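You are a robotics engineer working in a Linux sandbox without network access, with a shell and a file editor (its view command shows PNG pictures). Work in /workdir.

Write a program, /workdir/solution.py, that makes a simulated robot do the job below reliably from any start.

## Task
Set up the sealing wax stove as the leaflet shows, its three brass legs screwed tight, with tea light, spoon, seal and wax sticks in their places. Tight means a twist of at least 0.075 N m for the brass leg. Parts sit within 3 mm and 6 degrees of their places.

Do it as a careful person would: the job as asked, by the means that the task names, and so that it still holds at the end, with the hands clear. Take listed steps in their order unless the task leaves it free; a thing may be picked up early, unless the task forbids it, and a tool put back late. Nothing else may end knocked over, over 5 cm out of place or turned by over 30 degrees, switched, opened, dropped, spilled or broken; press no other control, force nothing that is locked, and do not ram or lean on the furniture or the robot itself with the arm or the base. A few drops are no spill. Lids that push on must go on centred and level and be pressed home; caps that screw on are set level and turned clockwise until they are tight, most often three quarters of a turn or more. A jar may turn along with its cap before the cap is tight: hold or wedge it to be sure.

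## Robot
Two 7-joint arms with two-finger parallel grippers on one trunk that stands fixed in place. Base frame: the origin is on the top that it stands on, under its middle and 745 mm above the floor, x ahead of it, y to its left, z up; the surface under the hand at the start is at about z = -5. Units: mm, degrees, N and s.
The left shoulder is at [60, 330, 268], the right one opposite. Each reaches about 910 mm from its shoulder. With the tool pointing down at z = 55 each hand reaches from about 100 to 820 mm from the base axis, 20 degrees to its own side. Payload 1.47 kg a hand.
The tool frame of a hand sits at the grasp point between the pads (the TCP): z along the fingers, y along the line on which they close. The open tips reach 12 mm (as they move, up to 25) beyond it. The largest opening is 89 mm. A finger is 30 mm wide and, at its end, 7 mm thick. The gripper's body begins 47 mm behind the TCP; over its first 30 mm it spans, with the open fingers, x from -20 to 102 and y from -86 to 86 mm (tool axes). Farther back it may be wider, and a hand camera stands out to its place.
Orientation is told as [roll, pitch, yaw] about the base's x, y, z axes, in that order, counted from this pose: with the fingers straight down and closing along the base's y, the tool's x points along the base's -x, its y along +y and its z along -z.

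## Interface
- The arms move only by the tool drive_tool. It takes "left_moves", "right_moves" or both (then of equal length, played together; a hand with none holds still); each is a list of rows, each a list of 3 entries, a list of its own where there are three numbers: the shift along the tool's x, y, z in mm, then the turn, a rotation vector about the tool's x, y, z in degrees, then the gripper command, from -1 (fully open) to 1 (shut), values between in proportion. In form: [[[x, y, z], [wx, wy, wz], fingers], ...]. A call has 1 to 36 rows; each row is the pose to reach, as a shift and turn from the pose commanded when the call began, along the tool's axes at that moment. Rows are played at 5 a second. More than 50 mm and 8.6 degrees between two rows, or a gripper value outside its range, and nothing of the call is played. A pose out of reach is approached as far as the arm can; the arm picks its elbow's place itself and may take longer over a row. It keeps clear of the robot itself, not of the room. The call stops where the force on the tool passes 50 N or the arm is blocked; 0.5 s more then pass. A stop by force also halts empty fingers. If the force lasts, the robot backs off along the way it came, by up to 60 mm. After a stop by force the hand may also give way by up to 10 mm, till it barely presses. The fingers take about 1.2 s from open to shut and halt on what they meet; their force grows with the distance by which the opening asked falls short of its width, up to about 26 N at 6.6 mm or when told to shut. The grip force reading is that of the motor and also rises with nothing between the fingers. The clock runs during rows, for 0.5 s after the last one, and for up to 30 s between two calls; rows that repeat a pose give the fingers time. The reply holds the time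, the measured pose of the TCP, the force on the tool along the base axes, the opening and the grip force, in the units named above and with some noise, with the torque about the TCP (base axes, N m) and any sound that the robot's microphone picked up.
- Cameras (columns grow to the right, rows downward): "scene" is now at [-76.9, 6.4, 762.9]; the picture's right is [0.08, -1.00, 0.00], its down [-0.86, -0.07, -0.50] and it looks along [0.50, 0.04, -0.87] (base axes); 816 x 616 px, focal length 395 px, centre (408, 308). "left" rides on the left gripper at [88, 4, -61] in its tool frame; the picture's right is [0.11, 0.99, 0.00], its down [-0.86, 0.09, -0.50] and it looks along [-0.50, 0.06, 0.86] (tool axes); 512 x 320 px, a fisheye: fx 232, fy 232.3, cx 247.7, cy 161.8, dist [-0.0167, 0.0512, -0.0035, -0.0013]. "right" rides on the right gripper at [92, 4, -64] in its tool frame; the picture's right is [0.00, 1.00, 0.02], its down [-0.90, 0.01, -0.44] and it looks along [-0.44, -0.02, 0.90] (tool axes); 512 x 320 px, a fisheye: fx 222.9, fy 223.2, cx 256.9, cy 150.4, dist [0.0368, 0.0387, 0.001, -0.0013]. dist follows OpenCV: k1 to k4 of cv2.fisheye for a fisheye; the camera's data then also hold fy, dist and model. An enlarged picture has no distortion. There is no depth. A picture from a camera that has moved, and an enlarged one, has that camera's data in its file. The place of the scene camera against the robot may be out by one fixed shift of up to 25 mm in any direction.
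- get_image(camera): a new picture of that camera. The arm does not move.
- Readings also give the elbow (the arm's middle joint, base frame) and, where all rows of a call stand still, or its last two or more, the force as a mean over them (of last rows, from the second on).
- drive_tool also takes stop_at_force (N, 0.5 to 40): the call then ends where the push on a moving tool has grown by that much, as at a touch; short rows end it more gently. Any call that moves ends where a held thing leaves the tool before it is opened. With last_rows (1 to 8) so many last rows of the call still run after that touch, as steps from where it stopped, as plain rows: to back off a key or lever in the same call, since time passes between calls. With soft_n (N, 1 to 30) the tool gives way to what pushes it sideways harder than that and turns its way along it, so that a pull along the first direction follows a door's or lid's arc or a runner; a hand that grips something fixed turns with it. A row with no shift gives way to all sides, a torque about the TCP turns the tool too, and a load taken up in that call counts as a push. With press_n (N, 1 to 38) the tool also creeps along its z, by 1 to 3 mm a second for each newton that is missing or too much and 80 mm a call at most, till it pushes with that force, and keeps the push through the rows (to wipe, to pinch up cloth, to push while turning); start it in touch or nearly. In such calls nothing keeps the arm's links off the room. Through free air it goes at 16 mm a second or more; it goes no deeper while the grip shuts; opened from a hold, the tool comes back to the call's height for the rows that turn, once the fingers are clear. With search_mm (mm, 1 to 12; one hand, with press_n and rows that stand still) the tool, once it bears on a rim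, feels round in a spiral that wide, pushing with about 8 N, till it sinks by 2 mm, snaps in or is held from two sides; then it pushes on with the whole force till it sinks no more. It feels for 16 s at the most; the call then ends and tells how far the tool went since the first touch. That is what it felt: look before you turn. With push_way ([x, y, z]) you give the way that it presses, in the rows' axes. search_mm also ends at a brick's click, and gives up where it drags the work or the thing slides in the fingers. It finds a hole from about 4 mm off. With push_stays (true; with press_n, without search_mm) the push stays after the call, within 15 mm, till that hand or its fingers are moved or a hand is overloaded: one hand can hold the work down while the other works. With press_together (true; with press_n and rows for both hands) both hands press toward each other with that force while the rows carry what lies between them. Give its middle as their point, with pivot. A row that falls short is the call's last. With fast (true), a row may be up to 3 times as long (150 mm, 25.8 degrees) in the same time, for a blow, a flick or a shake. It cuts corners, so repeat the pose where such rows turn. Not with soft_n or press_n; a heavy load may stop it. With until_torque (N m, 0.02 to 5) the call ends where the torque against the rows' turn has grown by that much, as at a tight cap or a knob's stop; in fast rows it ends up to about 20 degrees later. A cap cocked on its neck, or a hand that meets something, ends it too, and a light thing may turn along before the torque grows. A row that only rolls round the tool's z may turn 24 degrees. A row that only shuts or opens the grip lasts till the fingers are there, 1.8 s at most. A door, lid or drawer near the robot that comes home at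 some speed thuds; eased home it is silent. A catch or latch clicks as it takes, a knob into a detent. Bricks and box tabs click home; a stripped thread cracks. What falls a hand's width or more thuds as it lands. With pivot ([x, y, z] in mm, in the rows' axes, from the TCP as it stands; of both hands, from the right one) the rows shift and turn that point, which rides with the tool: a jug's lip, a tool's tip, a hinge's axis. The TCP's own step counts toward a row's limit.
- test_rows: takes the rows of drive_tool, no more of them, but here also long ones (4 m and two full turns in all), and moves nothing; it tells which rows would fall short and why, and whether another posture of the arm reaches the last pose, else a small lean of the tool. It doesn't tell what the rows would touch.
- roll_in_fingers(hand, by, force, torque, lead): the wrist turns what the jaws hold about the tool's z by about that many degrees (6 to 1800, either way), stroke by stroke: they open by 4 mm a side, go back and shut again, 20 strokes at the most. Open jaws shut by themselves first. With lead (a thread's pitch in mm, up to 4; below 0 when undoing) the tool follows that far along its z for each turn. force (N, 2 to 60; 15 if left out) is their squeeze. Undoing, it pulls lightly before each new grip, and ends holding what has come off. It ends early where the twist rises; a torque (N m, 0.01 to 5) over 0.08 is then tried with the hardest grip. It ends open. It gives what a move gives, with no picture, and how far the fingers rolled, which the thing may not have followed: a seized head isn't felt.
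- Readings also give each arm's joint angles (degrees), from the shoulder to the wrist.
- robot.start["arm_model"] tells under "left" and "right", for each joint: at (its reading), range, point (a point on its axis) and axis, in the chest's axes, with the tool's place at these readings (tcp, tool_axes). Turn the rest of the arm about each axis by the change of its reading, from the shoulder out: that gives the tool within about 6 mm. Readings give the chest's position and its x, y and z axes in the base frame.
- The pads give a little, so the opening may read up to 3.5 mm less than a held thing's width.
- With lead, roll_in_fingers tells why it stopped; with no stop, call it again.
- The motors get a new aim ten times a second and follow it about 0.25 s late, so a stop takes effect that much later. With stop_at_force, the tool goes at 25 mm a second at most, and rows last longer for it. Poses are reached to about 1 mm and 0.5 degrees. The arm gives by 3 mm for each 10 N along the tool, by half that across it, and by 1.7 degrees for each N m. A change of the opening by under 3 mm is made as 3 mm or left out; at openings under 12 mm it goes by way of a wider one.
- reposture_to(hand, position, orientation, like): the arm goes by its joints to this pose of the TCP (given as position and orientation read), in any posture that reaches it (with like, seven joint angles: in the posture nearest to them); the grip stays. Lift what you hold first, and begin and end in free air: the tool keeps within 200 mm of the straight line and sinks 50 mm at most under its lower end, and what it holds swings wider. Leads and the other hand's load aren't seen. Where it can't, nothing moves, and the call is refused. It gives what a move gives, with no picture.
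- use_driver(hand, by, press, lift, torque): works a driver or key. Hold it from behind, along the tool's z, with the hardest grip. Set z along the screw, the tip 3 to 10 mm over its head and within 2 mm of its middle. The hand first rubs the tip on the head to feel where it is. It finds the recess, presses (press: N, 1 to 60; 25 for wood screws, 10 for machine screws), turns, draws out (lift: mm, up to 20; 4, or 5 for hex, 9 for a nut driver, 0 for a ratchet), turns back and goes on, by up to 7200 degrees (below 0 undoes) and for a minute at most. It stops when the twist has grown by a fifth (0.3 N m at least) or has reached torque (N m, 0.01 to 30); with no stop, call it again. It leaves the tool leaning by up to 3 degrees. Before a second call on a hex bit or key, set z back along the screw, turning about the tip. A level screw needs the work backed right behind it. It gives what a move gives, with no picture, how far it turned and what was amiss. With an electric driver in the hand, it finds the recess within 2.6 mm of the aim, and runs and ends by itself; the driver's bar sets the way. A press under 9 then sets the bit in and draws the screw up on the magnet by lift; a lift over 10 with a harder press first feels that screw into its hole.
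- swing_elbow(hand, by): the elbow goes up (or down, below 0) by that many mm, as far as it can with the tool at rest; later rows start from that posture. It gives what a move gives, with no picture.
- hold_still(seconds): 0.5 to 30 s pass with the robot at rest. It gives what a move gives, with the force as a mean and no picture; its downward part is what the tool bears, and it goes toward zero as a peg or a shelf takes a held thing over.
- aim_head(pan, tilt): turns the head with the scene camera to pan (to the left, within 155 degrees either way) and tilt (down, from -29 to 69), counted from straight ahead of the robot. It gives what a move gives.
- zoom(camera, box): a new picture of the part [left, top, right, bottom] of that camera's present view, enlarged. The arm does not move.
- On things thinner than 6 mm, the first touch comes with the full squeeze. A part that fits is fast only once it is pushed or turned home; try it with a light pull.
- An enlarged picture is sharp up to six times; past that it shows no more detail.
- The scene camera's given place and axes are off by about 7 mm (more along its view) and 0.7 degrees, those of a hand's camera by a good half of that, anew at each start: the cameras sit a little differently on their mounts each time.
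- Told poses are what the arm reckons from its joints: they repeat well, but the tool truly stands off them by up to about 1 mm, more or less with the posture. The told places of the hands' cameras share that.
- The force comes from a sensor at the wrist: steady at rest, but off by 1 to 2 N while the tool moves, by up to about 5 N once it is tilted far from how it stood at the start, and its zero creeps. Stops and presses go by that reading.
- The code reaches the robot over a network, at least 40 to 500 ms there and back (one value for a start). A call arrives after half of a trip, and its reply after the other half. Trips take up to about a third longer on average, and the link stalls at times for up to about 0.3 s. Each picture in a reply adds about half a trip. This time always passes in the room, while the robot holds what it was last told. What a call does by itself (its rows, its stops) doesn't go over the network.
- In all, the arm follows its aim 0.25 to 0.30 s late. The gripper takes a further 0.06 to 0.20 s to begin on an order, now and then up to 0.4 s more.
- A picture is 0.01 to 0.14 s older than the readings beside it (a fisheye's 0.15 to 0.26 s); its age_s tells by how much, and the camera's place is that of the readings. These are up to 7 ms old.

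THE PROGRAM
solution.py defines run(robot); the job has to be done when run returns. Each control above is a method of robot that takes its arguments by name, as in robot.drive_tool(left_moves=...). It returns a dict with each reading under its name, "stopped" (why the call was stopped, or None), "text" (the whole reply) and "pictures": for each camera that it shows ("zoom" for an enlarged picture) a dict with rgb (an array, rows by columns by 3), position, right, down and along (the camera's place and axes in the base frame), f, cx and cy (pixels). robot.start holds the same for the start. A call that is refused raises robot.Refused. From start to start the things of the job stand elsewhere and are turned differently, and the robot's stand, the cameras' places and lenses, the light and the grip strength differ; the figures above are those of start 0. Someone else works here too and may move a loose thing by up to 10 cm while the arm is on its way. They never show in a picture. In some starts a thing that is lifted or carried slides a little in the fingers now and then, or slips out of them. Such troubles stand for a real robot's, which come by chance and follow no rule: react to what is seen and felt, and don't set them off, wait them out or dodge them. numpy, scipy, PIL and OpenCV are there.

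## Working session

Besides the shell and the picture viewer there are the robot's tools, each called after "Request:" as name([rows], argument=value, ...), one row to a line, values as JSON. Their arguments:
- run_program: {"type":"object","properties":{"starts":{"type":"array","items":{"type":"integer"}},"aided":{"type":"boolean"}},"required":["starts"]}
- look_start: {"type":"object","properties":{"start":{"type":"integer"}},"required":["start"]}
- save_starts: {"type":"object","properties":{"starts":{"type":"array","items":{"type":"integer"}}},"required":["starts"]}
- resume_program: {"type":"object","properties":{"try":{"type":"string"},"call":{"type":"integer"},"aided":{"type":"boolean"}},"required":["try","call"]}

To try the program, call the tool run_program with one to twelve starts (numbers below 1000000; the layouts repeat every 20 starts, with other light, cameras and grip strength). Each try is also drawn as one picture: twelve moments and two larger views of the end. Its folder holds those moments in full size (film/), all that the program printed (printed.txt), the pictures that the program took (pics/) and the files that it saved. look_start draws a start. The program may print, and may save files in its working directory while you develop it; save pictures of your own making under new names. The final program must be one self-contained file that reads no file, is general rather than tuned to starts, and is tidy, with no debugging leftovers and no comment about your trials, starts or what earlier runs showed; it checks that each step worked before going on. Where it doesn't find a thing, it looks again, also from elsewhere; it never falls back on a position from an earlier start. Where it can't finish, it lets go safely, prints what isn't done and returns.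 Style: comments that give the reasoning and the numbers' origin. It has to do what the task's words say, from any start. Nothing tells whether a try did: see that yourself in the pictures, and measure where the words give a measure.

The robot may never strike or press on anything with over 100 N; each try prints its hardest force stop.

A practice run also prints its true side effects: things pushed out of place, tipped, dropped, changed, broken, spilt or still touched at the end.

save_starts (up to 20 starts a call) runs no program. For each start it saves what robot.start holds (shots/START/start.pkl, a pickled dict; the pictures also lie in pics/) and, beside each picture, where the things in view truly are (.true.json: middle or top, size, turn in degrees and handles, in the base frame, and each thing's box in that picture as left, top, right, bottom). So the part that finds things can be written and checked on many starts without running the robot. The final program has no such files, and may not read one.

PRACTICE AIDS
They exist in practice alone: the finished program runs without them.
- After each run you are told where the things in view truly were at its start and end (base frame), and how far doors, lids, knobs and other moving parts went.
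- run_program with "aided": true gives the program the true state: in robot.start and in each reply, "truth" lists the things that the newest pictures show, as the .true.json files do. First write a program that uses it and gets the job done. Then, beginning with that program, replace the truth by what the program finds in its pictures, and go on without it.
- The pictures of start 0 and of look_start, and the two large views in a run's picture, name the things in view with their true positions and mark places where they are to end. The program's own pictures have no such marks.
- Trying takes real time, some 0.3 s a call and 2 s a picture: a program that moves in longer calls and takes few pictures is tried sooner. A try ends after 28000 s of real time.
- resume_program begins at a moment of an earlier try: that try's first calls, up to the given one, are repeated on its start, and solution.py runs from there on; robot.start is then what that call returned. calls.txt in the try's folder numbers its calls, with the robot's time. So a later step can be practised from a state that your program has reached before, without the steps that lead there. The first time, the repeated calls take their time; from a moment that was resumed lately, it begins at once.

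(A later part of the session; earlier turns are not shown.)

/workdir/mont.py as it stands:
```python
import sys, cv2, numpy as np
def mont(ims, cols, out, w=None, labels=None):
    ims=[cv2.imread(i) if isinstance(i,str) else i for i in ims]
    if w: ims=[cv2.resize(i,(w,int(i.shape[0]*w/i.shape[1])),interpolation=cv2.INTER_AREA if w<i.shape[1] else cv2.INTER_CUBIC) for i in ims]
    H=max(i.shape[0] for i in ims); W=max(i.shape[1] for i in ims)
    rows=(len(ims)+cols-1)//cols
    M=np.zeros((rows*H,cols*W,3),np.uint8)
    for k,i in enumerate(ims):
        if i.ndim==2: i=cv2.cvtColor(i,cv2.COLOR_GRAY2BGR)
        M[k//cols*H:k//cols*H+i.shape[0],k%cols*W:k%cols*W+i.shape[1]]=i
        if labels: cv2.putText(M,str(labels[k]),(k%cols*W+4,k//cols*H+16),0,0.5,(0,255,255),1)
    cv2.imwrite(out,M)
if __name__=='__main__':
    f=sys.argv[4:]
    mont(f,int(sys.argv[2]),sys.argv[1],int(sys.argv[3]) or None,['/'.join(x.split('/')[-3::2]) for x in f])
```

```bash
cd /workdir && ls runs | tail -14; cat dev.py; for s in 120 121 129 133 139; do echo == $s; grep -E "TROUBLE|REFUSED|stuck|END|gone|no side" runs/014_start$s/log.txt | cut -c1-170 | head -14; done
```

```text
013_start102
013_start113
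014_start120
014_start121
014_start123
014_start124
014_start126
014_start128
014_start129
014_start132
014_start133
014_start135
014_start136
014_start139
import os; os.environ["OMP_NUM_THREADS"]=os.environ["OPENBLAS_NUM_THREADS"]="1"
import os
for f in 'kin body room arm view parts calib bench job'.split():
    if os.path.exists(f'src/{f}.py'): exec(compile(open(f'src/{f}.py').read(),f'src/{f}.py','exec'))
import pickle,glob,re,sys,time
from mont import mont
np.set_printoptions(precision=2,suppress=True,linewidth=190)
def load(n): return pickle.load(open(glob.glob(f'runs/00[678]_start{100+n}/data.pkl')[0],'rb'))
def truth(d): return {t['name']:t for t in d['start']['truth']}
def dots(im,px,col=(0,0,255),k=1,r=None):
    for p in np.reshape(px,(-1,2)):
        if np.abs(p).max()<5000: cv2.circle(im,(int(round((p[0]+.5)*k-.5)),int(round((p[1]+.5)*k-.5))),(0 if k==1 else 1) if r is None else r,col,-1)
    return im
def bgr(v): return (255*(v.rgb[:,:,::-1]/255)**.7).astype('u1').copy()
CAL=pickle.load(open('calib.pkl','rb'))
def views(n,d=None):
    d=d or load(n); c=CAL[n]; cams={k:Camera(k,d['start']['pictures'][k]) for k in c['M']}
    for k in cams: cams[k].mount=c['M'][k]; cams[k].white=c['W'][k]
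    ch={h:Chain(d['start'],h) for h in('left','right')}; V=[]
    for p in d['pics']:
        r=p['readings']
        sp=np.concatenate([np.r_[arm_spheres(ch[h],np.array(r[h+'_joint angles'])),carried(pose(r[h+'_position'],axes_of(r[h+'_orientation'])),hand_spheres(r[h+'_grip_width']))] for h in ch])
        v=View(p['pic'],cams[p['cam']],sp); v.tag=p['tag']; v.cam=p['cam']; v.truth=p['truth']; V.append(v)
    return d,c,V
def kit(s): return {'brass leg':Leg('leg',s),'tea light':TeaLight('tea',s),'wooden stove ring':Ring('ring',s),'melting spoon':Spoon('spoon',s),'seal stamp':Seal('seal',s),'red wax stick':Stick('red',s),'blue wax stick':Stick('blue',s)}
def fixed(c):
    b=Base('base',c['s']); b.pose=c['F']; o=Board('board',c['s']); o.pose=c['F']
    return b,o,[o.solids()[0],o.solids()[-1],b.solids()[0]],MAST+FEET+walls(c['F']@pose([0,20*c['s'],-22*c['s']]))+b.solids()+o.solids()
def draw(t,v,at,solids=(),w=300):
    p,_,_=outline(t,v,at,110); p=apply(at,p); ok=v.sees(p,solids); px=v.project(p)
    c=(px.min(0)+px.max(0))/2; h=np.ptp(px,axis=0).max()*.65; k=w/2/h
    im=cv2.warpAffine(bgr(v),np.array([[k,0,w/2-k*c[0]],[0,k,w/2-k*c[1]]]),(w,w),flags=cv2.INTER_CUBIC)
    q=(px-c)*k+w/2; dots(im,q[ok],(255,255,0),r=1); dots(im,q[~ok],(255,0,255),r=1); return im
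def mid(t): return Z*8*t.scale if isinstance(t,TeaLight) else t.middle
def resid(t,v,at,solids):
    p,n,m=outline(t,v,at,300); w=apply(at,p); px=v.project(w); k=v.f/((w-v.eye)@v.pose[:3,2])
    e,val=v.edges(px,n,m,1.2*k.mean()); ok=(val>.3)&v.sees(w,solids)
    return np.c_[p/t.scale,-((e-px)*n).sum(1)/k][ok]
def note(*a): pass
judge=trace=note
def keep(n,run=None):
    d=sorted(glob.glob(f'runs/{run or "*"}_start{n}'))[-1]; return pickle.load(open(d+'/keep.pkl','rb'))
def kviews(k):
    V=[]
    for w in k['views']:
        c=Camera(w['cam'][0],None); c.mount,c.white=w['cam'][1:]; T=w['told']
        V.append(View(dict(rgb=cv2.imdecode(w['png'],1),f=w['f'],cx=w['centre'][0]+.5,cy=w['centre'][1]+.5,position=T[:3,3],right=T[:3,0],down=T[:3,1],along=T[:3,2]),c,w['arms'].astype(float)))
    return V
class FakeRobot:
    def __init__(s,start): s.start=start
_ST={}
def kbench(k):
    if not _ST: _ST.update(load(0)['start'])
    b=Bench(FakeRobot(_ST)); b.readings.update(k['readings']); b.lay_out(k['base'],k['s']); b.things=unpack(b.base)
    for t,p,d in zip(b.things,k['poses'],k['done']): t.pose,t.done=p,d
    for a,g in zip(b.arms,k['grips']): a.grip=g; a.aim=a.measured()
    return b,b.things[k['i']]
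== 120
#95 TROUBLE the brass leg is no longer where it was
#676 END [np.True_, np.True_, np.True_, np.True_, np.True_, np.True_, np.True_, np.True_, np.True_] cpu 347.58
== 121
#123 TROUBLE the brass leg slipped out of the fingers
#343 TROUBLE the brass leg slipped out of the fingers
#401 TROUBLE the brass leg slipped out of the fingers
#534 TROUBLE the stove ring slipped out of the fingers
#556 stuck [  1.2   0.    3.7 139.4   0.2  41.1 -92.7] [ 45.95   0.19 -41.07 139.69  -0.32  40.42 -98.  ] 1
#557 stuck [  1.2   0.2   3.7 139.5   0.2  40.9 -95.3] [ 45.95   0.19 -41.07 139.69  -0.32  40.42 -98.  ] 1
#558 stuck [  1.1   0.1   3.6 139.6   0.1  40.9 -96.9] [ 45.95   0.19 -41.07 139.69  -0.32  40.42 -98.  ] 1
#559 stuck [  1.1   0.1   3.6 139.6   0.1  40.9 -97.5] [ 45.95   0.19 -41.07 139.69  -0.32  40.42 -98.  ] 1
#559 TROUBLE the left arm does not keep to its way
#581 TROUBLE the stove ring slipped out of the fingers
#846 END [np.True_, np.True_, np.True_, np.True_, np.True_, np.True_, np.True_, np.True_, np.True_] cpu 410.85
== 129
#260 stuck [ 33.9  -0.6  15.3 127.4   1.5  53.4   6.2] [ 72.58  -0.2  -23.01 127.02  -0.1   53.17  10.  ] 1
#261 stuck [ 34.   -0.6  15.4 127.5   1.   52.9   7.7] [ 72.58  -0.2  -23.01 127.02  -0.1   53.17  10.  ] 1
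#262 stuck [ 34.   -0.5  15.5 127.4   0.9  53.    8.3] [ 72.58  -0.2  -23.01 127.02  -0.1   53.17  10.  ] 1
#263 stuck [ 34.   -0.5  15.5 127.4   0.9  52.9   8.8] [ 72.58  -0.2  -23.01 127.02  -0.1   53.17  10.  ] 1
#263 TROUBLE the left arm does not keep to its way
#797 END [np.True_, np.True_, np.True_, np.True_, np.True_, np.True_, np.True_, np.True_, np.True_] cpu 398.25
== 133
#181 TROUBLE the brass leg is no longer where it was
#198 TROUBLE the brass leg is no longer where it was
#215 TROUBLE the brass leg is no longer where it was
#232 TROUBLE the brass leg is no longer where it was
#254 TROUBLE the brass leg slipped out of the fingers
#388 stuck [ 27.7  -7.8  32.3 132.6   4.5  54.3 -59.2] [ 61.96  -6.52  -1.04 130.89  -0.14  55.63 -59.  ] 1
#605 TROUBLE the stove ring is nowhere to be seen
#705 TROUBLE the stove ring is nowhere to be seen
#804 TROUBLE the stove ring is nowhere to be seen
#823 TROUBLE the spoon slipped out of the fingers
#934 TROUBLE the spoon slipped out of the fingers
#1073 stuck [ 57.  -26.5  31.9 149.3 -24.6  53.2 -77.4] [ 95.16 -16.85  -2.86 145.91 -45.24  61.91 -61.5 ] 1
#1197 TROUBLE the spoon is nowhere to be seen
#1199 END [np.True_, False, np.True_, np.True_, np.False_, np.False_, False, False, False] cpu 1079.70
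== 139
#181 TROUBLE the brass leg is no longer where it was
#235 TROUBLE the brass leg slipped out of the fingers
#435 TROUBLE the brass leg is nowhere to be seen
#463 TROUBLE the brass leg slipped out of the fingers
#496 TROUBLE the fingers met something beside the brass leg
#526 TROUBLE the brass leg slipped out of the fingers
#626 TROUBLE the brass leg is nowhere to be seen
#653 stuck [ 21.5  -6.3  32.6 137.9   3.5  47.7   2.9] [ 56.53  -6.78  -0.27 139.23  -0.04  47.56   9.  ] 1
#669 stuck [ 69.3 -10.3  42.9 163.  118.3 -33.9 137.7] [110.47  -5.52   3.42 164.39 110.22 -40.36 146.5 ] 1
#1076 END [np.True_, False, False, np.True_, np.False_, np.True_, np.True_, np.True_, np.True_] cpu 485.97
```

```bash
cd /workdir && L=runs/014_start121/log.txt; for n in 123 343 534; do grep -B9 -A1 "^#$n TROUBLE" $L | cut -c1-260; echo; done
```

```text
    114 repos l 308.0 [347.2, 235.5, 149.6] [-0.1, 0.0, 173.5] F [-0.6, -0.1, -0.3] [0.01, -0.08, 0.0] w 30.0 0.0 q7 10.3 dq 1  
    115 repos l 312.0 [349.2, 236.0, 146.8] [0.1, 0.2, 16.8] F [-0.7, 0.0, -0.4] [0.0, -0.1, 0.0] w 30.0 0.0 q7 -145.3 dq 1  
    116 drive l 315.7 [349.1, 235.4, 82.1] [0.1, 0.3, 16.8] F [-0.5, 0.2, -0.1] [-0.03, -0.06, -0.01] w 30.0 0.1 q7 -145.0   
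#118 [22] near brass leg 0.79 [348.9 235.9  27. ] tilt 0.2 err [-0.1 -0.1 -0. ] tt 0
    119 drive l 318.7 [349.0, 236.4, 82.4] [0.1, 0.2, 16.8] F [-0.6, -0.2, -0.4] [0.03, -0.09, 0.0] w 30.0 0.1 q7 -145.2   
    120 drive l 320.1 [349.2, 235.4, 82.4] [0.1, 0.2, 16.8] F [-0.4, 0.2, -0.3] [-0.03, -0.06, 0.0] w 30.0 0.0 q7 -145.0   
    121 drive l 324.2 [349.4, 236.6, 45.7] [0.1, 0.3, 16.8] F [-0.6, 0.0, -0.4] [0.01, -0.1, 0.0] w 30.0 0.0 q7 -145.2   
    122 drive l 326.0 [349.6, 236.5, 45.9] [0.1, 0.2, 16.8] F [-0.4, -0.1, -0.4] [0.01, -0.07, 0.01] w 13.9 24.8 q7 -145.2   
    123 drive l 328.3 [349.2, 235.5, 82.7] [0.1, 0.2, 16.8] F [-0.7, -0.1, -0.2] [0.02, -0.1, 0.0] w 3.6 0.1 q7 -145.0  ['stopped in row 9 (left hand): the held thing left the tool'] S
#123 TROUBLE the brass leg slipped out of the fingers
    124 repos l 330.2 [410.4, 330.0, 325.9] [0.0, -0.1, 34.9] F [-0.6, 0.3, -0.4] [-0.04, -0.09, -0.01] w 3.6 0.1 q7 -144.4 dq 2  

    336 drive l 941.5 [253.8, 357.8, 50.1] [-0.1, -30.6, -99.6] F [0.0, 0.5, -0.1] [-0.08, -0.06, 0.01] w 29.5 0.0 q7 27.7   
    337 drive l 942.9 [253.7, 357.7, 50.1] [-0.1, -30.6, -99.6] F [-0.1, 0.4, -0.1] [-0.07, -0.07, 0.02] w 29.5 0.0 q7 27.7   
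    338 drive l 946.3 [254.0, 357.4, 21.9] [-0.1, -30.6, -99.2] F [-0.5, 0.2, -0.3] [-0.04, -0.12, 0.04] w 29.5 0.0 q7 22.8   
    339 drive l 948.1 [253.9, 357.5, 21.9] [-0.1, -30.6, -99.2] F [-0.5, 0.2, -0.2] [-0.03, -0.1, 0.03] w 13.7 26.7 q7 22.8   
    340 drive l 950.4 [253.9, 356.3, 49.8] [-0.1, -30.6, -99.2] F [-0.1, 0.3, -1.0] [-0.07, -0.07, 0.01] w 13.7 27.0 q7 28.1   
    341 drive l 952.4 [257.5, 376.5, 110.0] [0.0, -30.6, -99.2] F [0.0, 0.3, -1.0] [-0.07, -0.04, 0.01] w 13.7 26.7 q7 33.4   
#341 put brass leg False [352.42 258.27  32.9 ] [-0. 76. 80.] open 29.88 q [ -29.74   22.82    3.99  138.5    51.2    86.24 -164.  ]
    342 drive l 957.1 [274.8, 349.2, 106.5] [30.9, -29.2, -153.5] F [-0.2, 0.4, -0.7] [-0.05, -0.09, 0.03] w 13.7 26.8 q7 -14.3   
    343 repos l 959.3 [296.0, 322.4, 100.0] [27.4, 1.2, 167.1] F [-0.2, 0.1, -0.5] [-0.03, -0.06, 0.02] w 3.1 0.1 q7 -50.9 dq 113 ['stopped (left hand): the held thing left the tool'] S
#343 TROUBLE the brass leg slipped out of the fingers
    344 repos l 961.1 [410.1, 329.5, 326.4] [0.0, 0.0, 128.8] F [-0.6, 0.7, 0.1] [-0.12, -0.1, 0.0] w 3.1 0.1 q7 -50.9 dq 1  

    525 drive l 1399.4 [465.5, 296.2, 102.3] [-0.4, -0.4, 77.0] F [-0.3, -0.1, 0.8] [0.01, -0.06, 0.0] w 88.8 0.3 q7 -97.5   
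    526 drive l 1403.0 [466.1, 295.8, 37.2] [-0.3, -0.4, 77.0] F [-0.5, -0.2, 0.7] [0.03, -0.09, 0.0] w 88.8 0.1 q7 -99.8   
#528 [56] near stove ring 0.60 [466.3 295.4   7. ] tilt 0.4 err [ 0.3 -0.6  1. ] tt 0
    529 drive l 1406.0 [466.0, 295.8, 37.3] [-0.3, -0.4, 77.0] F [-0.6, -0.1, 1.1] [0.01, -0.1, 0.01] w 88.8 0.1 q7 -99.8   
    530 drive l 1407.5 [466.1, 295.0, 37.1] [-0.3, -0.4, 77.0] F [-0.6, 0.0, 0.8] [-0.01, -0.09, 0.0] w 88.8 0.1 q7 -99.7   
    531 drive l 1410.2 [466.2, 295.2, 19.1] [-0.3, -0.4, 77.0] F [-0.3, 0.3, 0.7] [-0.05, -0.05, 0.0] w 88.8 0.2 q7 -100.5   
    532 drive l 1412.0 [466.3, 295.2, 19.3] [-0.3, -0.3, 77.0] F [-0.2, 0.0, 1.3] [-0.01, -0.06, 0.0] w 80.8 28.2 q7 -100.5   
    533 drive l 1413.8 [465.8, 296.0, 37.1] [-0.3, -0.4, 77.0] F [-0.3, 0.5, 0.2] [-0.08, -0.05, -0.01] w 80.8 27.9 q7 -99.8   
    534 drive l 1415.5 [465.4, 296.0, 98.8] [-0.3, -0.4, 77.0] F [-0.8, 0.1, 0.6] [-0.03, -0.13, 0.0] w 70.0 0.1 q7 -97.7  ['stopped in row 5 (left hand): the held thing left the tool'] S
#534 TROUBLE the stove ring slipped out of the fingers
    535 repos l 1417.3 [410.3, 329.6, 326.0] [-0.4, -0.1, 82.3] F [-0.6, 0.2, 0.5] [-0.04, -0.1, 0.0] w 70.0 0.0 q7 -97.3 dq 1  
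```

```bash
cd /workdir && for s in 120 121 123 126 128 129 132 133 135 136 139; do echo == $s; grep -E "true slide" runs/014_start$s/log.txt | sed 's/true slide//; s/nominal/n/' | awk '{printf "%s | ", $0} END {print ""}' | tr -s ' ' | cut -c1-900; done
```

```text
== 120
#126 [-2.8 0.1 2.4] tilt 1 n 0.1 | #163 [-0.3 0.3 0.1] tilt 0 n 0.3 | #221 [-1.1 -0.4 1.5] tilt 2 n 0.2 | #260 [0.5 0.1 0.1] tilt 0 n 0.2 | #320 [-1. -0.2 1.1] tilt 0 n 0.2 | #360 [ 0.1 -0. -0.3] tilt 0 n 0.1 | #431 [-0.6 -0.2 1.4] tilt 0 n 0.1 | #473 [-0.6 0.1 1.1] tilt 1 n 0.2 | #524 [ 0.7 0.4 -0. ] tilt 1 n 0.2 | #574 [ 0.4 0.3 -0.3] tilt 0 n 0.1 | #620 [-0.3 0.8 0.3] tilt 1 n 0.2 | #662 [0.1 0.3 0.3] tilt 0 n 0.1 | 
== 121
#96 [-0.9 0.4 1.3] tilt 0 n 0.0 | #157 [ 0.8 -0.2 0.4] tilt 0 n 0.2 | #214 [-0.6 0.2 -0. ] tilt 90 n 90.0 | #246 [-1.9 0.3 0.8] tilt 0 n 0.3 | #290 [0.2 0.1 0.6] tilt 0 n 0.0 | #373 [-2.8 -0.1 2.2] tilt 1 n 0.1 | #435 [ 0.4 -0.3 0.6] tilt 0 n 0.2 | #495 [-0.7 0. 0.9] tilt 0 n 0.2 | #622 [-0.6 0. 0.8] tilt 1 n 0.1 | #667 [ 1.1 -1.3 -1.5] tilt 9 n 0.2 | #678 [ 0.5 -0.7 -1. ] tilt 7 n 3.0 | #726 [0.2 0.4 0.7] tilt 0 n 0.2 | #770 [2.2 0.4 0.2] tilt 3 n 0.2 | #781 [ 1.5 -0.2 -0.1] tilt 0 n 2.8 | #832 [-0. 0. 0.6] tilt 1 n 0.2 | 
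== 123
#100 [-0.2 -0.2 0. ] tilt 1 n 0.2 | #144 [1.1 0.9 0.1] tilt 0 n 0.1 | #209 [ 0.2 -0.1 1. ] tilt 1 n 0.2 | #247 [ 0.3 1.2 -0.5] tilt 0 n 0.1 | 
== 126

== 128

== 129
#99 [-1.1 0.1 0.1] tilt 90 n 90.0 | #132 [-0.6 -0.3 0.8] tilt 1 n 0.1 | #169 [0.8 0.3 0.8] tilt 0 n 0.3 | #226 [-0.6 0. 0.1] tilt 1 n 0.3 | #268 [-0.4 0.2 0.4] tilt 0 n 0.2 | #307 [ 0.5 0.2 -0.3] tilt 0 n 0.2 | #365 [-2.2 0.4 1.2] tilt 1 n 0.2 | #406 [ 0.7 0.1 -0. ] tilt 0 n 0.2 | #467 [-0.5 0.3 0.5] tilt 0 n 0.1 | #514 [-0.6 0.6 0.4] tilt 0 n 0.1 | #561 [ 0.6 -0.5 -1.2] tilt 1 n 0.2 | #601 [ 0.2 -0.7 -0. ] tilt 90 n 90.2 | #636 [-1.3 0.6 1.2] tilt 0 n 0.1 | #681 [-0.3 0.1 0.3] tilt 0 n 0.1 | #724 [ 0.8 -0.3 -0.1] tilt 0 n 0.1 | #736 [ 0.7 -0.5 -0.3] tilt 1 n 1.2 | #784 [-0. 0.4 -0.2] tilt 0 n 0.1 | 
== 132
#97 [-0.1 0.4 0.3] tilt 1 n 0.3 | #138 [-1.1 0.7 0.7] tilt 0 n 0.1 | #194 [-0.6 -0. 1.1] tilt 91 n 90.0 | #226 [-1.3 0.1 1. ] tilt 1 n 0.1 | #265 [ 0.2 -0. 0.1] tilt 0 n 0.1 | 
== 133
#95 [-1.7 -0. 0.2] tilt 1 n 0.1 | #132 [ 0.3 -0.1 0.5] tilt 0 n 0.1 | #291 [ 0.3 -0.3 0.6] tilt 90 n 90.1 | #324 [-1.2 0.2 0.6] tilt 2 n 0.3 | #362 [ 0.4 -0.2 0.1] tilt 0 n 0.2 | #432 [0.2 0.2 1.2] tilt 1 n 0.1 | #484 [-0.4 -0.3 0.1] tilt 0 n 0.1 | #1062 [1.2 0.8 0.1] tilt 3 n 0.1 | #1080 [ 1.6 0.1 -0.4] tilt 3 n 2.0 | 
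== 135
#95 [-0.3 0.8 -0.2] tilt 1 n 0.1 | #134 [0.1 0.7 0.2] tilt 0 n 0.1 | 
== 136
#98 [-1.9 -0. 1.2] tilt 1 n 0.2 | #140 [-0.1 1.3 -0.1] tilt 0 n 0.0 | #149 [-0.5 0.1 -0.8] tilt 0 n 0.0 | #216 [-0.7 0.5 -0.4] tilt 92 n 89.9 | #285 [-1.4 -0.5 1.2] tilt 0 n 0.2 | #326 [ 1. -0.8 0.7] tilt 0 n 0.1 | 
== 139
#96 [-2. 0.7 2.7] tilt 1 n 0.3 | #134 [-1.7 -0.1 -0.1] tilt 0 n 0.1 | #207 [-1.6 -0. 1.8] tilt 1 n 0.1 | #679 [-1.7 0.4 0.1] tilt 0 n 0.1 | #721 [-2.4 0.3 0.7] tilt 1 n 0.2 | #731 [-2.9 -0.1 0.8] tilt 0 n 1.0 | #773 [-1.1 -1.1 0.8] tilt 0 n 0.2 | #816 [-1.6 0.9 1.5] tilt 1 n 0.1 | #826 [-1.8 0. 1.7] tilt 2 n 1.3 | #871 [-0.4 0.2 1.3] tilt 1 n 0.1 | #916 [ 0.4 0.3 -0.5] tilt 1 n 0.1 | #963 [-1.2 -0.6 0.7] tilt 1 n 0.1 | #1010 [-0.1 0.6 0.6] tilt 0 n 0.3 | #1062 [0.2 0.5 0.4] tilt 0 n 0.1 | 
```

```bash
cd /workdir && L=runs/014_start139/log.txt; grep -E "^#" $L | grep -vE "twist|zero|roll keys|spare|line up|grip change|true slide" | sed -n '14,75p' | cut -c1-175
```

```text
#71 [9] found seal 0.84 [174.8 -13.2  41.5] tilt 0.2 err [0.8 0.8 0.5] tt 0
#71 [10] found stove ring 0.64 [296.5 224.2  10. ] tilt 0.4 err [-0.5 -0.8  0. ] tt 0
#71 [11] found brass leg 0.84 [193.2 103.3  12.3] tilt 90.0 err [0.2 0.3 0.3] tt 90
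#71 [12] found brass leg 0.84 [192.1 190.8  12.3] tilt 90.0 err [ 0.1 -0.2  0.3] tt 90
#71 [13] found blue wax stick 0.75 [ 209.2 -260.3   42.2] tilt 0.0 err [0.2 1.7 0.2] tt 0
#71 [14] found red wax stick 0.75 [ 207.8 -300.9   42.2] tilt 0.0 err [0.8 2.1 0.2] tt 0
#71 [15] found tea light 0.81 [385.4  56.3  12.8] tilt 0.3 err [-0.6  0.3  0.8] tt 0
#71 [16] found brass leg 0.76 [202.5 297.2   1.3] tilt 90.0 err [ 0.5 -0.8  0.3] tt 90
#71 [17] found spoon 0.63 [ 361.6 -147.2   12.5] tilt 1.5 err [ 3.6  0.8 -4.5] tt 1
#79 [18] locate brass leg 0.82 [193.2 103.5  12.6] tilt 89.1 err [0.2 0.5 0.6] tt 90
#79 pick brass leg left [194.09 104.63  36.88] [   0.    -27.08 -129.06] open 29.81 q [ 34.37 -33.08   1.88 168.69  36.56  52.18  62.  ]
#84 [19] near brass leg 0.56 [194.6 105.5  12.6] tilt 89.1 err [1.6 2.5 0.6] tt 90
#90 put brass leg False [310.66 142.16  32.09] [ 0. 62. 60.] open 29.81 q [   3.52   10.96   -1.13  144.8    54.26   75.07 -158.  ]
#96 [20] held brass leg 0.63 [297.9 120.4  38.9] tilt 0.7 err [0.9 0.4 1.9] tt 1
#111 [21] locate brass leg 0.76 [299.2 121.6  30.3] tilt 0.3 err [0.2 0.6 0.3] tt 0
#111 pick brass leg left [299.08 121.59  48.93] [-0.06 -0.29 -3.33] open 29.81 q [  40.18  -24.37    1.    154.18    0.36   49.92 -142.5 ]
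#117 [22] near brass leg 0.77 [298.6 121.9  30.3] tilt 0.3 err [-0.4  0.9  0.3] tt 0
#123 put brass leg True [276.79  37.25  69.16] [  -0.     -0.   -137.27] open 29.81 q [ 54.61 -15.44  -1.09 144.24  -0.36  51.2   96.5 ]
#134 [23] held brass leg 0.41 [275.7  36.7  70. ] tilt 0.2 err [ 0.7  0.7 -0. ] tt 0
#138 short of seat 2.41
#166 [24] seated brass leg 0.49 [276.6  37.5  51.6] tilt 0.2 err [0.6 0.5 1.6] tt 0
#166 seated? [-0.2   0.24  1.07] 0.17
#173 [25] locate brass leg 0.82 [191.6 191.   12.6] tilt 89.0 err [-0.4  0.   0.6] tt 90
#173 pick brass leg left [193.04 191.13  36.9 ] [   0.    -27.04 -176.41] open 29.81 q [ 30.53 -23.89  -2.79 159.41  13.71  68.43  24.  ]
#179 [26] near brass leg 0.56 [194.7 191.6  12.6] tilt 89.0 err [2.7 0.6 0.6] tt 90
#181 TROUBLE the brass leg is no longer where it was
#190 [27] locate brass leg 0.78 [192.  191.2  12.4] tilt 89.5 err [-0.   0.2  0.4] tt 90
#190 pick brass leg left [193.6  191.25  36.68] [   0.    -27.52 -176.41] open 29.81 q [ 29.93 -23.17  -2.48 159.    13.95  68.66  23.5 ]
#195 [28] near brass leg 0.54 [194.3 191.4  12.4] tilt 89.5 err [2.3 0.4 0.4] tt 90
#201 put brass leg False [394.75 171.08  32.09] [ 0. 62. 60.] open 29.81 q [  -4.73   22.15    2.18  127.49   48.36   80.03 -154.  ]
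#207 [29] held brass leg 0.62 [382.1 149.4  39. ] tilt 0.3 err [0.1 0.4 1. ] tt 1
#224 [30] locate brass leg 0.76 [383.4 150.6  30.3] tilt 0.2 err [0.4 0.6 0.3] tt 0
#224 pick brass leg left [383.41 150.65  48.93] [  0.     0.22 120.92] open 29.81 q [ 27.92 -13.15   1.01 144.55   0.46  48.42 -30.5 ]
#230 [31] near brass leg 0.78 [383.5 150.6  30.3] tilt 0.2 err [0.5 0.6 0.3] tt 0
#235 TROUBLE the brass leg slipped out of the fingers
#270 [32] found brass leg 0.59 [128.6 348.4   1.3] tilt 90.0 err [-73.4  50.4   0.3] tt 90
#277 [33] locate brass leg 0.00 [128.6 348.4   1.3] tilt 90.0 err [-73.4  50.4   0.3] tt 90
#330 [34] found brass leg 0.58 [229.4 280.2   1.3] tilt 90.0 err [ 27.4 -17.8   0.3] tt 90
#338 [35] locate brass leg 0.22 [273.3 303.7   1.5] tilt 89.4 err [71.3  5.7  0.5] tt 90
#435 TROUBLE the brass leg is nowhere to be seen
#450 [36] locate brass leg 0.77 [202.3 298.1   1.3] tilt 89.9 err [0.3 0.1 0.3] tt 90
#450 pick brass leg left [206.77 308.11  26.03] [ 20.71  42.94 117.91] open 21.81 q [ -47.48  -22.9    -0.74  169.27   29.31   74.56 -137.  ]
#456 [37] near brass leg 0.81 [202.7 298.2   1.3] tilt 89.9 err [0.7 0.2 0.3] tt 90
#462 put brass leg False [389.27 174.85  39.02] [   0.  -45. -105.] open 29.81 q [ -0.49   3.17   3.27 144.21  53.57  58.89  38.  ]
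#463 TROUBLE the brass leg slipped out of the fingers
#471 [38] found brass leg 0.79 [360.   97.9  12.3] tilt 90.0 err [ 0.  -0.1  0.3] tt 90
#471 [39] found brass leg 0.67 [205.4 335.9   1.3] tilt 90.0 err [-0.6  1.9  0.3] tt 90
#478 [40] locate brass leg 0.73 [206.  334.    1.4] tilt 89.5 err [ 0.  -0.   0.4] tt 90
#478 pick brass leg left [202.26 349.42  22.51] [  0.    59.54 103.68] open 29.81 q [   7.52  -35.73  -88.77  163.63   -1.57   69.95 -138.  ]
#485 [41] near brass leg 0.81 [206.  333.9   1.4] tilt 89.5 err [ 0.  -0.1  0.4] tt 90
#496 TROUBLE the fingers met something beside the brass leg
#507 [42] locate brass leg 0.74 [206.1 333.8   1.4] tilt 89.5 err [ 0.1 -0.2  0.4] tt 90
#507 pick brass leg left [202.38 349.26  22.56] [  0.    59.47 103.66] open 29.81 q [   7.18  -32.4   -87.15  163.69    1.62   69.92 -141.  ]
#513 [43] near brass leg 0.82 [206.  333.7   1.4] tilt 89.5 err [-0.  -0.3  0.4] tt 90
#525 put brass leg False [318.26 114.    46.36] [  0. -30. 160.] open 29.81 q [ 32.5    8.95   2.56 127.89   7.45  72.43  11.  ]
#526 TROUBLE the brass leg slipped out of the fingers
#626 TROUBLE the brass leg is nowhere to be seen
#639 [44] locate tea light 0.82 [386.4  56.6  12.9] tilt 0.3 err [0.4 0.6 0.9] tt 0
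#639 pick tea light left [391.27  48.92  39.11] [  0.02  -0.26 122.02] open 50.99 q [ 38.04   2.22   2.32 133.19  -0.21  44.85 -17.5 ]
#644 [45] near tea light 0.79 [386.7  55.8  12.9] tilt 0.3 err [ 0.7 -0.2  0.9] tt 0
#650 put tea light True [281.62  -1.57  51.96] [  0.    -0.   132.73] open 50.99 q [ 56.53  -6.78  -0.27 139.23  -0.04  47.56   9.  ]
#653 stuck [ 21.5  -6.3  32.6 137.9   3.5  47.7   2.9] [ 56.53  -6.78  -0.27 139.23  -0.04  47.56   9.  ] 1
```

```bash
cd /workdir && L=runs/014_start133/log.txt; grep -E "^#" $L | grep -vE "twist|zero|roll keys|spare|line up|grip change|true slide" | sed -n '30,135p' | cut -c1-150
```

```text
#115 [22] near brass leg 0.80 [374.6 189.1  30.4] tilt 0.3 err [-0.4  0.1  0.4] tt 0
#121 put brass leg True [295.62  26.53  70.43] [  0.     0.   150.19] open 30.98 q [ 50.38 -11.66   1.75 140.27   0.45  51.39  22.  ]
#132 [23] held brass leg 0.46 [296.2  27.2  72.5] tilt 0.1 err [0.2 0.2 0.5] tt 0
#136 short of seat 2.77
#164 [24] seated brass leg 0.50 [295.4  26.5  53.3] tilt 0.3 err [0.4 0.5 1.3] tt 0
#164 seated? [-0.18 -0.04  0.94] 0.26
#174 [25] locate brass leg 0.61 [237.3 297.2  -1. ] tilt 91.0 err [0.3 0.2 0. ] tt 90
#174 pick brass leg left [232.36 292.49  23.78] [-17.04 -27.98 128.61] open 22.98 q [ 42.05 -26.27   2.3  165.62 -21.06  67.67   1.  ]
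#179 [26] near brass leg 0.25 [237.3 296.   -1. ] tilt 91.0 err [ 0.3 -1.   0. ] tt 90
#181 TROUBLE the brass leg is no longer where it was
#191 [27] locate brass leg 0.65 [237.2 296.7  -0.9] tilt 89.8 err [ 0.2 -0.3  0.1] tt 90
#191 pick brass leg left [231.99 292.5   23.86] [-16.84 -26.73 128.72] open 22.98 q [ 41.15 -28.12   2.9  166.6  -20.56  67.11   0.5 ]
#196 [28] near brass leg 0.25 [237.9 295.1  -0.9] tilt 89.8 err [ 0.9 -1.9  0.1] tt 90
#198 TROUBLE the brass leg is no longer where it was
#208 [29] locate brass leg 0.65 [237.3 296.8  -0.8] tilt 89.8 err [ 0.3 -0.2  0.2] tt 90
#208 pick brass leg left [232.13 292.52  24.04] [-16.86 -26.8  128.74] open 22.98 q [ 41.14 -28.01   2.9  166.51 -20.57  67.17   0.5 ]
#213 [30] near brass leg 0.25 [238.  295.   -0.8] tilt 89.8 err [ 1.  -2.   0.2] tt 90
#215 TROUBLE the brass leg is no longer where it was
#225 [31] locate brass leg 0.66 [237.1 297.   -0.9] tilt 89.5 err [ 0.1 -0.   0.1] tt 90
#225 pick brass leg left [231.88 292.85  23.89] [-16.81 -26.48 128.78] open 22.98 q [ 41.22 -28.53   2.68 166.82 -20.61  67.07   0.5 ]
#230 [32] near brass leg 0.25 [238.  295.5  -0.9] tilt 89.5 err [ 1.  -1.5  0.1] tt 90
#232 TROUBLE the brass leg is no longer where it was
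#241 [33] locate brass leg 0.84 [218.2 -69.1  10.8] tilt 90.1 err [ 0.2 -0.1 -0.2] tt 90
#241 pick brass leg right [217.12 -57.92  34.96] [-20.78  43.16  45.35] open 22.98 q [  64.52   24.55    1.93  109.85   -6.46   92.38 -164.5 ]
#248 [34] near brass leg 0.87 [218.2 -69.2  10.8] tilt 90.1 err [ 0.2 -0.2 -0.2] tt 90
#254 TROUBLE the brass leg slipped out of the fingers
#265 [35] found brass leg 0.74 [223.8 -66.9  10.9] tilt 90.0 err [-0.2  0.1 -0.1] tt 90
#272 [36] locate brass leg 0.78 [224.  -67.4  10.9] tilt 89.8 err [ 0.  -0.4 -0.1] tt 90
#272 pick brass leg right [218.61 -63.41  35.7 ] [-16.85  26.74  53.87] open 19.48 q [  68.9     6.83   -0.39  128.86  -10.21   74.37 -164.  ]
#279 [37] near brass leg 0.78 [224.2 -67.2  10.9] tilt 89.8 err [ 0.2 -0.2 -0.1] tt 90
#285 put brass leg False [351.5  151.31  35.69] [ -16.88   26.97 -107.84] open 22.98 q [ 54.73  20.51  -0.89 120.34  55.33  30.42 -69.  ]
#291 [38] held brass leg 0.57 [345.3 153.6  20.3] tilt 90.0 err [ 0.3 -0.4  0.3] tt 90
#307 [39] locate brass leg 0.83 [345.6 153.   11.1] tilt 91.6 err [ 0.6 -1.   0.1] tt 90
#307 pick brass leg left [348.89 134.45  34.86] [ -21.3    44.59 -115.  ] open 22.98 q [ 55.1   23.82  -2.43 112.63 -23.42  86.93 137.  ]
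#313 [40] near brass leg 0.87 [345.6 153.8  11.1] tilt 91.6 err [ 0.6 -0.2  0.1] tt 90
#319 put brass leg False [339.5  111.96  47.43] [  0. -45. 165.] open 30.98 q [ 27.08  23.87   3.72 110.74   9.79  89.2   12.  ]
#324 [41] held brass leg 0.70 [315.1 119.   41.3] tilt 0.5 err [ 1.1 -0.   0.3] tt 2
#338 [42] locate brass leg 0.75 [314.3 118.7  30.4] tilt 0.2 err [ 0.3 -0.3  0.4] tt 0
#338 pick brass leg left [314.24 118.73  48.5 ] [ -0.     0.24 131.41] open 30.98 q [ 40.8  -21.57  -1.09 151.53  -0.48  49.8   -8.5 ]
#343 [43] near brass leg 0.78 [314.3 118.6  30.4] tilt 0.2 err [ 0.3 -0.4  0.4] tt 0
#349 put brass leg True [265.53 -25.99  70.43] [   0.      0.   -149.81] open 30.98 q [ 62.79  -6.54  -2.75 135.05  -0.4   51.48  90.5 ]
#362 [44] held brass leg 0.43 [265.7 -26.   72.5] tilt 0.3 err [-0.3 -0.   0.5] tt 0
#366 short of seat 3.18
#388 stuck [ 27.7  -7.8  32.3 132.6   4.5  54.3 -59.2] [ 61.96  -6.52  -1.04 130.89  -0.14  55.63 -59.  ] 1
#394 [45] seated brass leg 0.48 [265.8 -26.4  53.6] tilt 0.1 err [ 0.8 -0.4  1.6] tt 0
#394 seated? [ 0.22 -0.42  1.22] 0.12
#402 [46] locate tea light 0.81 [385.3  22.4  11.6] tilt 0.7 err [0.3 0.4 0.6] tt 0
#402 pick tea light left [393.31  17.71  37.7 ] [  0.1    0.65 -30.07] open 53.94 q [  43.13    6.51   -0.01  127.96    0.07   46.19 -167.  ]
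#412 [47] near tea light 0.81 [385.   22.9  11.6] tilt 0.7 err [-0.   0.9  0.6] tt 0
#418 put tea light True [289.39 -14.8   51.57] [   0.      0.   -134.81] open 53.94 q [ 55.63  -3.95   0.73 136.1    0.06  47.85 101.5 ]
#432 [48] held tea light 0.47 [295.8  -8.5  42.6] tilt 0.0 err [-0.2  0.5  0.6] tt 1
#436 short of seat 1.27
#446 [49] seated tea light 0.47 [296.6  -9.5  26.3] tilt 0.2 err [0.6 0.5 0.3] tt 0
#446 seated? [ 0.87 -1.13  0.92] 0.15
#453 [50] locate stove ring 0.55 [300.5 278.    7.3] tilt 14.0 err [ 0.5 -0.   0.3] tt 14
#453 pick stove ring left [300.55 280.27  16.53] [ -6.59 -12.37 -62.46] open 88.70 q [  1.86 -35.71  -3.29 170.26  16.6   47.03 104.5 ]
#458 [51] near stove ring 0.56 [300.1 279.    7.3] tilt 14.0 err [0.1 1.  0.3] tt 14
#464 put stove ring True [295.74  -8.42  84.8 ] [   0.     -0.   -104.81] open 88.70 q [ 52.5   -7.43   2.58 133.59   0.41  53.84 130.  ]
#484 [52] held stove ring 0.44 [294.7  -8.8  93.8] tilt 0.5 err [-0.3  0.2 -0.2] tt 0
#488 short of seat 0.09
#498 [53] seated stove ring 0.10 [296.5  -8.8  73.4] tilt 1.5 err [0.5 0.2 7.4] tt 51
#498 seated? [ 0.74 -0.42 -1.86] 1.85
#506 [54] locate stove ring 0.00 [295.7  -8.4  75.3] tilt 0.0 err [-0.3  0.6  9.3] tt 51
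#605 TROUBLE the stove ring is nowhere to be seen
#705 TROUBLE the stove ring is nowhere to be seen
#804 TROUBLE the stove ring is nowhere to be seen
#812 [55] locate spoon 0.73 [ 300.8 -221.9   15.6] tilt 1.3 err [-0.2  0.1 -0.4] tt 1
#812 pick spoon right [ 321.58 -217.62   42.72] [  -1.19    0.61 -166.87] open 26.98 q [ 22.93 -29.44  -0.64 162.53   1.05  46.12   8.5 ]
#817 [56] near spoon 0.46 [ 300.3 -222.3   15.6] tilt 1.3 err [-0.7 -0.3 -0.4] tt 1
#823 TROUBLE the spoon slipped out of the fingers
#831 [57] found spoon 0.72 [ 311.7 -220.1   16.2] tilt 1.9 err [-0.3 -0.1  0.2] tt 1
#924 [58] locate spoon 0.72 [ 311.8 -220.1   15.7] tilt 2.5 err [-0.2 -0.1 -0.3] tt 1
#924 pick spoon right [ 327.95 -217.8    42.76] [  -2.42    0.45 -167.8 ] open 26.98 q [ 19.2  -28.02   1.76 161.55   4.39  45.73   5.5 ]
#929 [59] near spoon 0.36 [ 310.9 -220.4   15.7] tilt 2.5 err [-1.1 -0.4 -0.3] tt 1
#934 TROUBLE the spoon slipped out of the fingers
#942 [60] found spoon 0.73 [ 318.3 -221.    16.2] tilt 1.9 err [0.3 0.  0.2] tt 1
#1034 [61] locate spoon 0.68 [ 318.  -221.    15.8] tilt 1.4 err [-0.   0.  -0.2] tt 1
#1034 pick spoon right [ 333.55 -217.94   45.2 ] [  -1.15  -24.11 -166.61] open 26.98 q [ 19.92  -2.18  -0.79 136.11   3.68  70.     4.  ]
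#1040 [62] near spoon 0.39 [ 316.9 -221.1   15.8] tilt 1.4 err [-1.1 -0.1 -0.2] tt 1
#1046 put spoon True [295.92 -64.14 109.93] [ -0.   -25.    90.19] open 26.98 q [ 39.83 -32.6   -0.25 156.18  28.1   43.5  111.  ]
#1062 [63] held spoon 0.37 [295.9 -48.  100.8] tilt 2.1 err [ 0.9  0.  -0.2] tt 3
#1073 stuck [ 57.  -26.5  31.9 149.3 -24.6  53.2 -77.4] [ 95.16 -16.85  -2.86 145.91 -45.24  61.91 -61.5 ] 1
#1080 [64] held spoon 0.35 [294.9 -48.4 101.6] tilt 0.2 err [-0.1  0.6 -0.4] tt 3
#1083 short of seat -0.99
#1092 [65] seated spoon 0.16 [296.4 -47.6  87. ] tilt 2.2 err [-3.6  2.4 11. ] tt 40
#1092 seated? [0.51 0.27 6.23] 2.18
#1099 [66] locate spoon 0.27 [302.5 -64.   56.3] tilt 14.8 err [  2.5 -14.  -19.7] tt 40
#1197 TROUBLE the spoon is nowhere to be seen
#1199 END [np.True_, False, np.True_, np.True_, np.False_, np.False_, False, False, False] cpu 1079.70
```

```bash
cd /workdir && for s in 126 128 132 136; do echo == $s; grep -B5 -A4 -m1 "REFUSED" runs/014_start$s/log.txt | sed 's/F \[.*\] w/w/' | cut -c1-200; done; for s in 123 135; do echo == $s; grep -B6 -A3 -m1 "no clear way" runs/014_start$s/log.txt | sed 's/F \[.*\] w/w/' | cut -c1-200; done
```

```text
== 126
#91 put brass leg False [301.03 185.66  35.8 ] [-0. 76. 80.] open 30.80 q [ -29.42   14.56   12.97  153.08   59.98   79.23 -167.  ]
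    92 drive l 264.6 [304.9, -34.0, 249.9] [24.0, -47.5, -99.5] w 14.5 24.4 q7 54.7   
    93 drive l 270.6 [365.3, -5.0, 235.8] [49.9, -16.6, -142.2] w 14.5 23.8 q7 -4.4   
    94 drive l 276.2 [414.8, 27.7, 242.1] [53.0, 14.9, -163.7] w 14.5 24.1 q7 -54.7   
    95 drive l 281.5 [457.7, 62.9, 277.2] [45.4, 44.4, 178.2] w 14.5 23.9 q7 -90.5   
#95 REFUSED reposture_to it found no way there; nothing moved
#95 TROUBLE it found no way there; nothing moved
#95 put brass leg False [301.03 185.66  35.8 ] [-0. 76. 80.] open 30.50 q [ -29.42   14.56   12.97  153.08   59.98   79.23 -167.  ]
#95 REFUSED reposture_to it found no way there; nothing moved
#95 END [False, False, False, False, False, False, False, False, False] cpu 114.20
== 128
    192 drive l 487.7 [163.6, 248.6, 35.4] [-15.4, -12.9, -85.0] w 14.0 25.9 q7 10.5   
    193 drive l 489.4 [168.2, 246.5, 52.7] [-15.4, -12.9, -85.0] w 14.0 26.0 q7 10.3   
    194 drive l 491.2 [178.5, 256.0, 115.7] [-15.4, -12.9, -85.0] w 14.0 25.7 q7 7.2   
#194 put brass leg False [307.88 251.65  36.29] [ 0. 76. 55.] open 30.17 q [ -15.38   25.77   -2.1   131.58   36.84   94.65 -167.  ]
    195 repos l 494.1 [467.3, 246.8, 262.3] [55.6, 14.2, -130.8] w 14.0 25.8 q7 -51.2 dq 1  
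#195 REFUSED reposture_to it found no way there; nothing moved
#195 TROUBLE it found no way there; nothing moved
#195 put brass leg False [307.88 251.65  36.29] [ 0. 76. 55.] open 30.00 q [ -15.38   25.77   -2.1   131.58   36.84   94.65 -167.  ]
#195 REFUSED reposture_to it found no way there; nothing moved
#195 END [False, False, False, False, False, False, False, False, False] cpu 226.91
== 132
    331 drive l 898.5 [68.8, 54.9, 25.9] [20.9, 43.6, 87.5] w 14.5 25.3 q7 -158.1   
    332 drive l 900.2 [73.4, 54.8, 43.6] [20.8, 43.5, 87.5] w 14.5 25.0 q7 -155.4   
    333 drive l 902.2 [88.7, 79.5, 96.0] [20.8, 43.5, 87.5] w 14.5 24.9 q7 -163.4   
#333 put brass leg False [273.06 307.85  48.87] [   0.  -45. -125.] open 30.44 q [-25.73  -6.47   6.03 151.38  25.44  75.92  19.5 ]
    334 drive l 921.1 [381.8, 58.7, 241.7] [4.4, 54.3, 125.3] w 14.5 24.9 q7 -126.6   
#334 REFUSED reposture_to it found no way there; nothing moved
#334 TROUBLE it found no way there; nothing moved
#334 put brass leg False [273.06 307.85  48.87] [   0.  -45. -125.] open 30.50 q [-25.73  -6.47   6.03 151.38  25.44  75.92  19.5 ]
#334 REFUSED reposture_to it found no way there; nothing moved
#334 END [np.True_, np.True_, False, False, False, False, False, False, False] cpu 216.14
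== 136
    391 drive r 1164.2 [139.5, -106.5, 54.9] [29.2, 59.6, -132.5] w 14.5 27.6 q7 155.4   
    392 drive r 1166.1 [104.8, -115.5, 97.2] [29.2, 59.5, -132.5] w 14.5 27.8 q7 142.6   
#392 put brass leg False [209.02 -77.46  46.42] [ -0. -45. -65.] open 30.57 q [ 77.9    7.74   0.75 134.96 -25.51  77.49 -21.5 ]
    393 drive r 1173.7 [150.9, -253.3, 95.1] [61.6, 23.7, -151.9] w 14.5 27.5 q7 105.6   
    394 drive r 1178.2 [173.2, -128.1, 164.3] [23.1, 25.1, 146.4] w 14.5 27.8 q7 120.1   
#394 REFUSED reposture_to it found no way there; nothing moved
#394 TROUBLE it found no way there; nothing moved
#394 put brass leg False [209.02 -77.46  46.42] [ -0. -45. -65.] open 30.50 q [ 77.9    7.74   0.75 134.96 -25.51  77.49 -21.5 ]
#394 REFUSED reposture_to it found no way there; nothing moved
#394 END [np.True_, np.True_, False, False, False, False, False, False, False] cpu 308.69
== 123
    304 drive l 867.3 [93.0, 99.3, 40.9] [0.2, -14.0, -102.0] w 30.0 0.1 q7 31.5   
    305 drive l 869.8 [92.8, 99.1, 23.3] [0.2, -14.0, -102.0] w 30.0 0.0 q7 32.5   
    306 drive l 871.5 [92.8, 99.2, 23.1] [0.2, -14.0, -102.0] w 14.0 18.2 q7 32.5   
    307 drive l 873.2 [92.4, 99.9, 40.8] [0.2, -14.0, -102.0] w 14.0 18.7 q7 31.6   
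    308 drive l 875.0 [94.2, 109.5, 104.9] [0.2, -14.0, -102.0] w 14.0 18.5 q7 27.7   
#308 put brass leg False [ 185.36 -144.95   35.9 ] [  0.  76. 180.] open 30.11 q [  42.65   82.     77.02  116.87 -125.85  143.86  143.  ]
#308 TROUBLE no clear way for the left arm
#308 put brass leg False [ 185.36 -144.95   35.9 ] [  0.  76. 180.] open 30.00 q [  42.65   82.     77.02  116.87 -125.85  143.86  143.  ]
#308 END [np.True_, np.True_, False, False, False, False, False, False, False] cpu 219.76
== 135
    183 drive r 496.9 [226.3, 46.9, 50.9] [15.5, -13.3, -95.8] w 21.8 0.0 q7 6.2   
    184 drive r 499.4 [231.3, 47.2, 34.0] [15.5, -13.2, -95.8] w 21.8 0.0 q7 6.9   
    185 drive r 501.1 [231.1, 47.0, 33.9] [15.5, -13.2, -95.8] w 14.1 25.4 q7 7.0   
    186 drive r 502.7 [225.2, 46.1, 51.2] [15.4, -13.2, -95.8] w 14.1 25.8 q7 6.4   
    187 drive r 504.6 [215.3, 56.5, 113.7] [15.4, -13.2, -95.8] w 14.1 25.5 q7 3.5   
#187 put brass leg False [ 194.31 -109.06   35.36] [  -0.   76. -175.] open 30.33 q [-137.97   80.73  -56.11  169.86   37.07   44.22   97.  ]
#187 TROUBLE no clear way for the right arm
#187 put brass leg False [ 194.31 -109.06   35.36] [  -0.   76. -175.] open 30.10 q [-137.97   80.73  -56.11  169.86   37.07   44.22   97.  ]
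#187 END [np.True_, False, False, False, False, False, False, False, False] cpu 174.92
```

```bash
cd /workdir && ls runs/014_start126; tail -5 runs/014_start126/calls.txt | cut -c1-400; ls runs/014_start124/* | head -20
```

```text
calls.txt
film
film.png
keep.pkl
log.txt
pics
printed.txt
shots.pkl
solution.py
91 258.3 s drive_tool
92 264.6 s drive_tool
93 270.6 s drive_tool
94 276.2 s drive_tool
95 281.5 s drive_tool
runs/014_start124/film.png
runs/014_start124/keep.pkl
runs/014_start124/log.txt
runs/014_start124/printed.txt
runs/014_start124/shots.pkl
runs/014_start124/solution.py

runs/014_start124/film:
00_0s.png
01_0s.png
02_0s.png
03_0s.png
04_0s.png
05_0s.png
06_0s.png
07_0s.png
08_0s.png
09_0s.png
10_0s.png
11_0s.png
```

```bash
cd /workdir && cat show.py | head -20; python show.py 133,120,139 "near brass" 8
```

```text
import pickle,sys,re,glob,cv2
from mont import mont
ims=[]
for r in sys.argv[1].split(','):
    S=pickle.load(open(sorted(glob.glob(f'runs/*_start{r}'))[-1]+'/shots.pkl','rb'))
    ims+=[cv2.imdecode(j,1) for i,(t,row) in enumerate(S) if re.search(sys.argv[2],f'[{i}] {t}') for j in row]
c=int(sys.argv[3]) if len(sys.argv)>3 else 6
mont(ims[:48],c,'pics/m.png',min(300,1600//c))
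```

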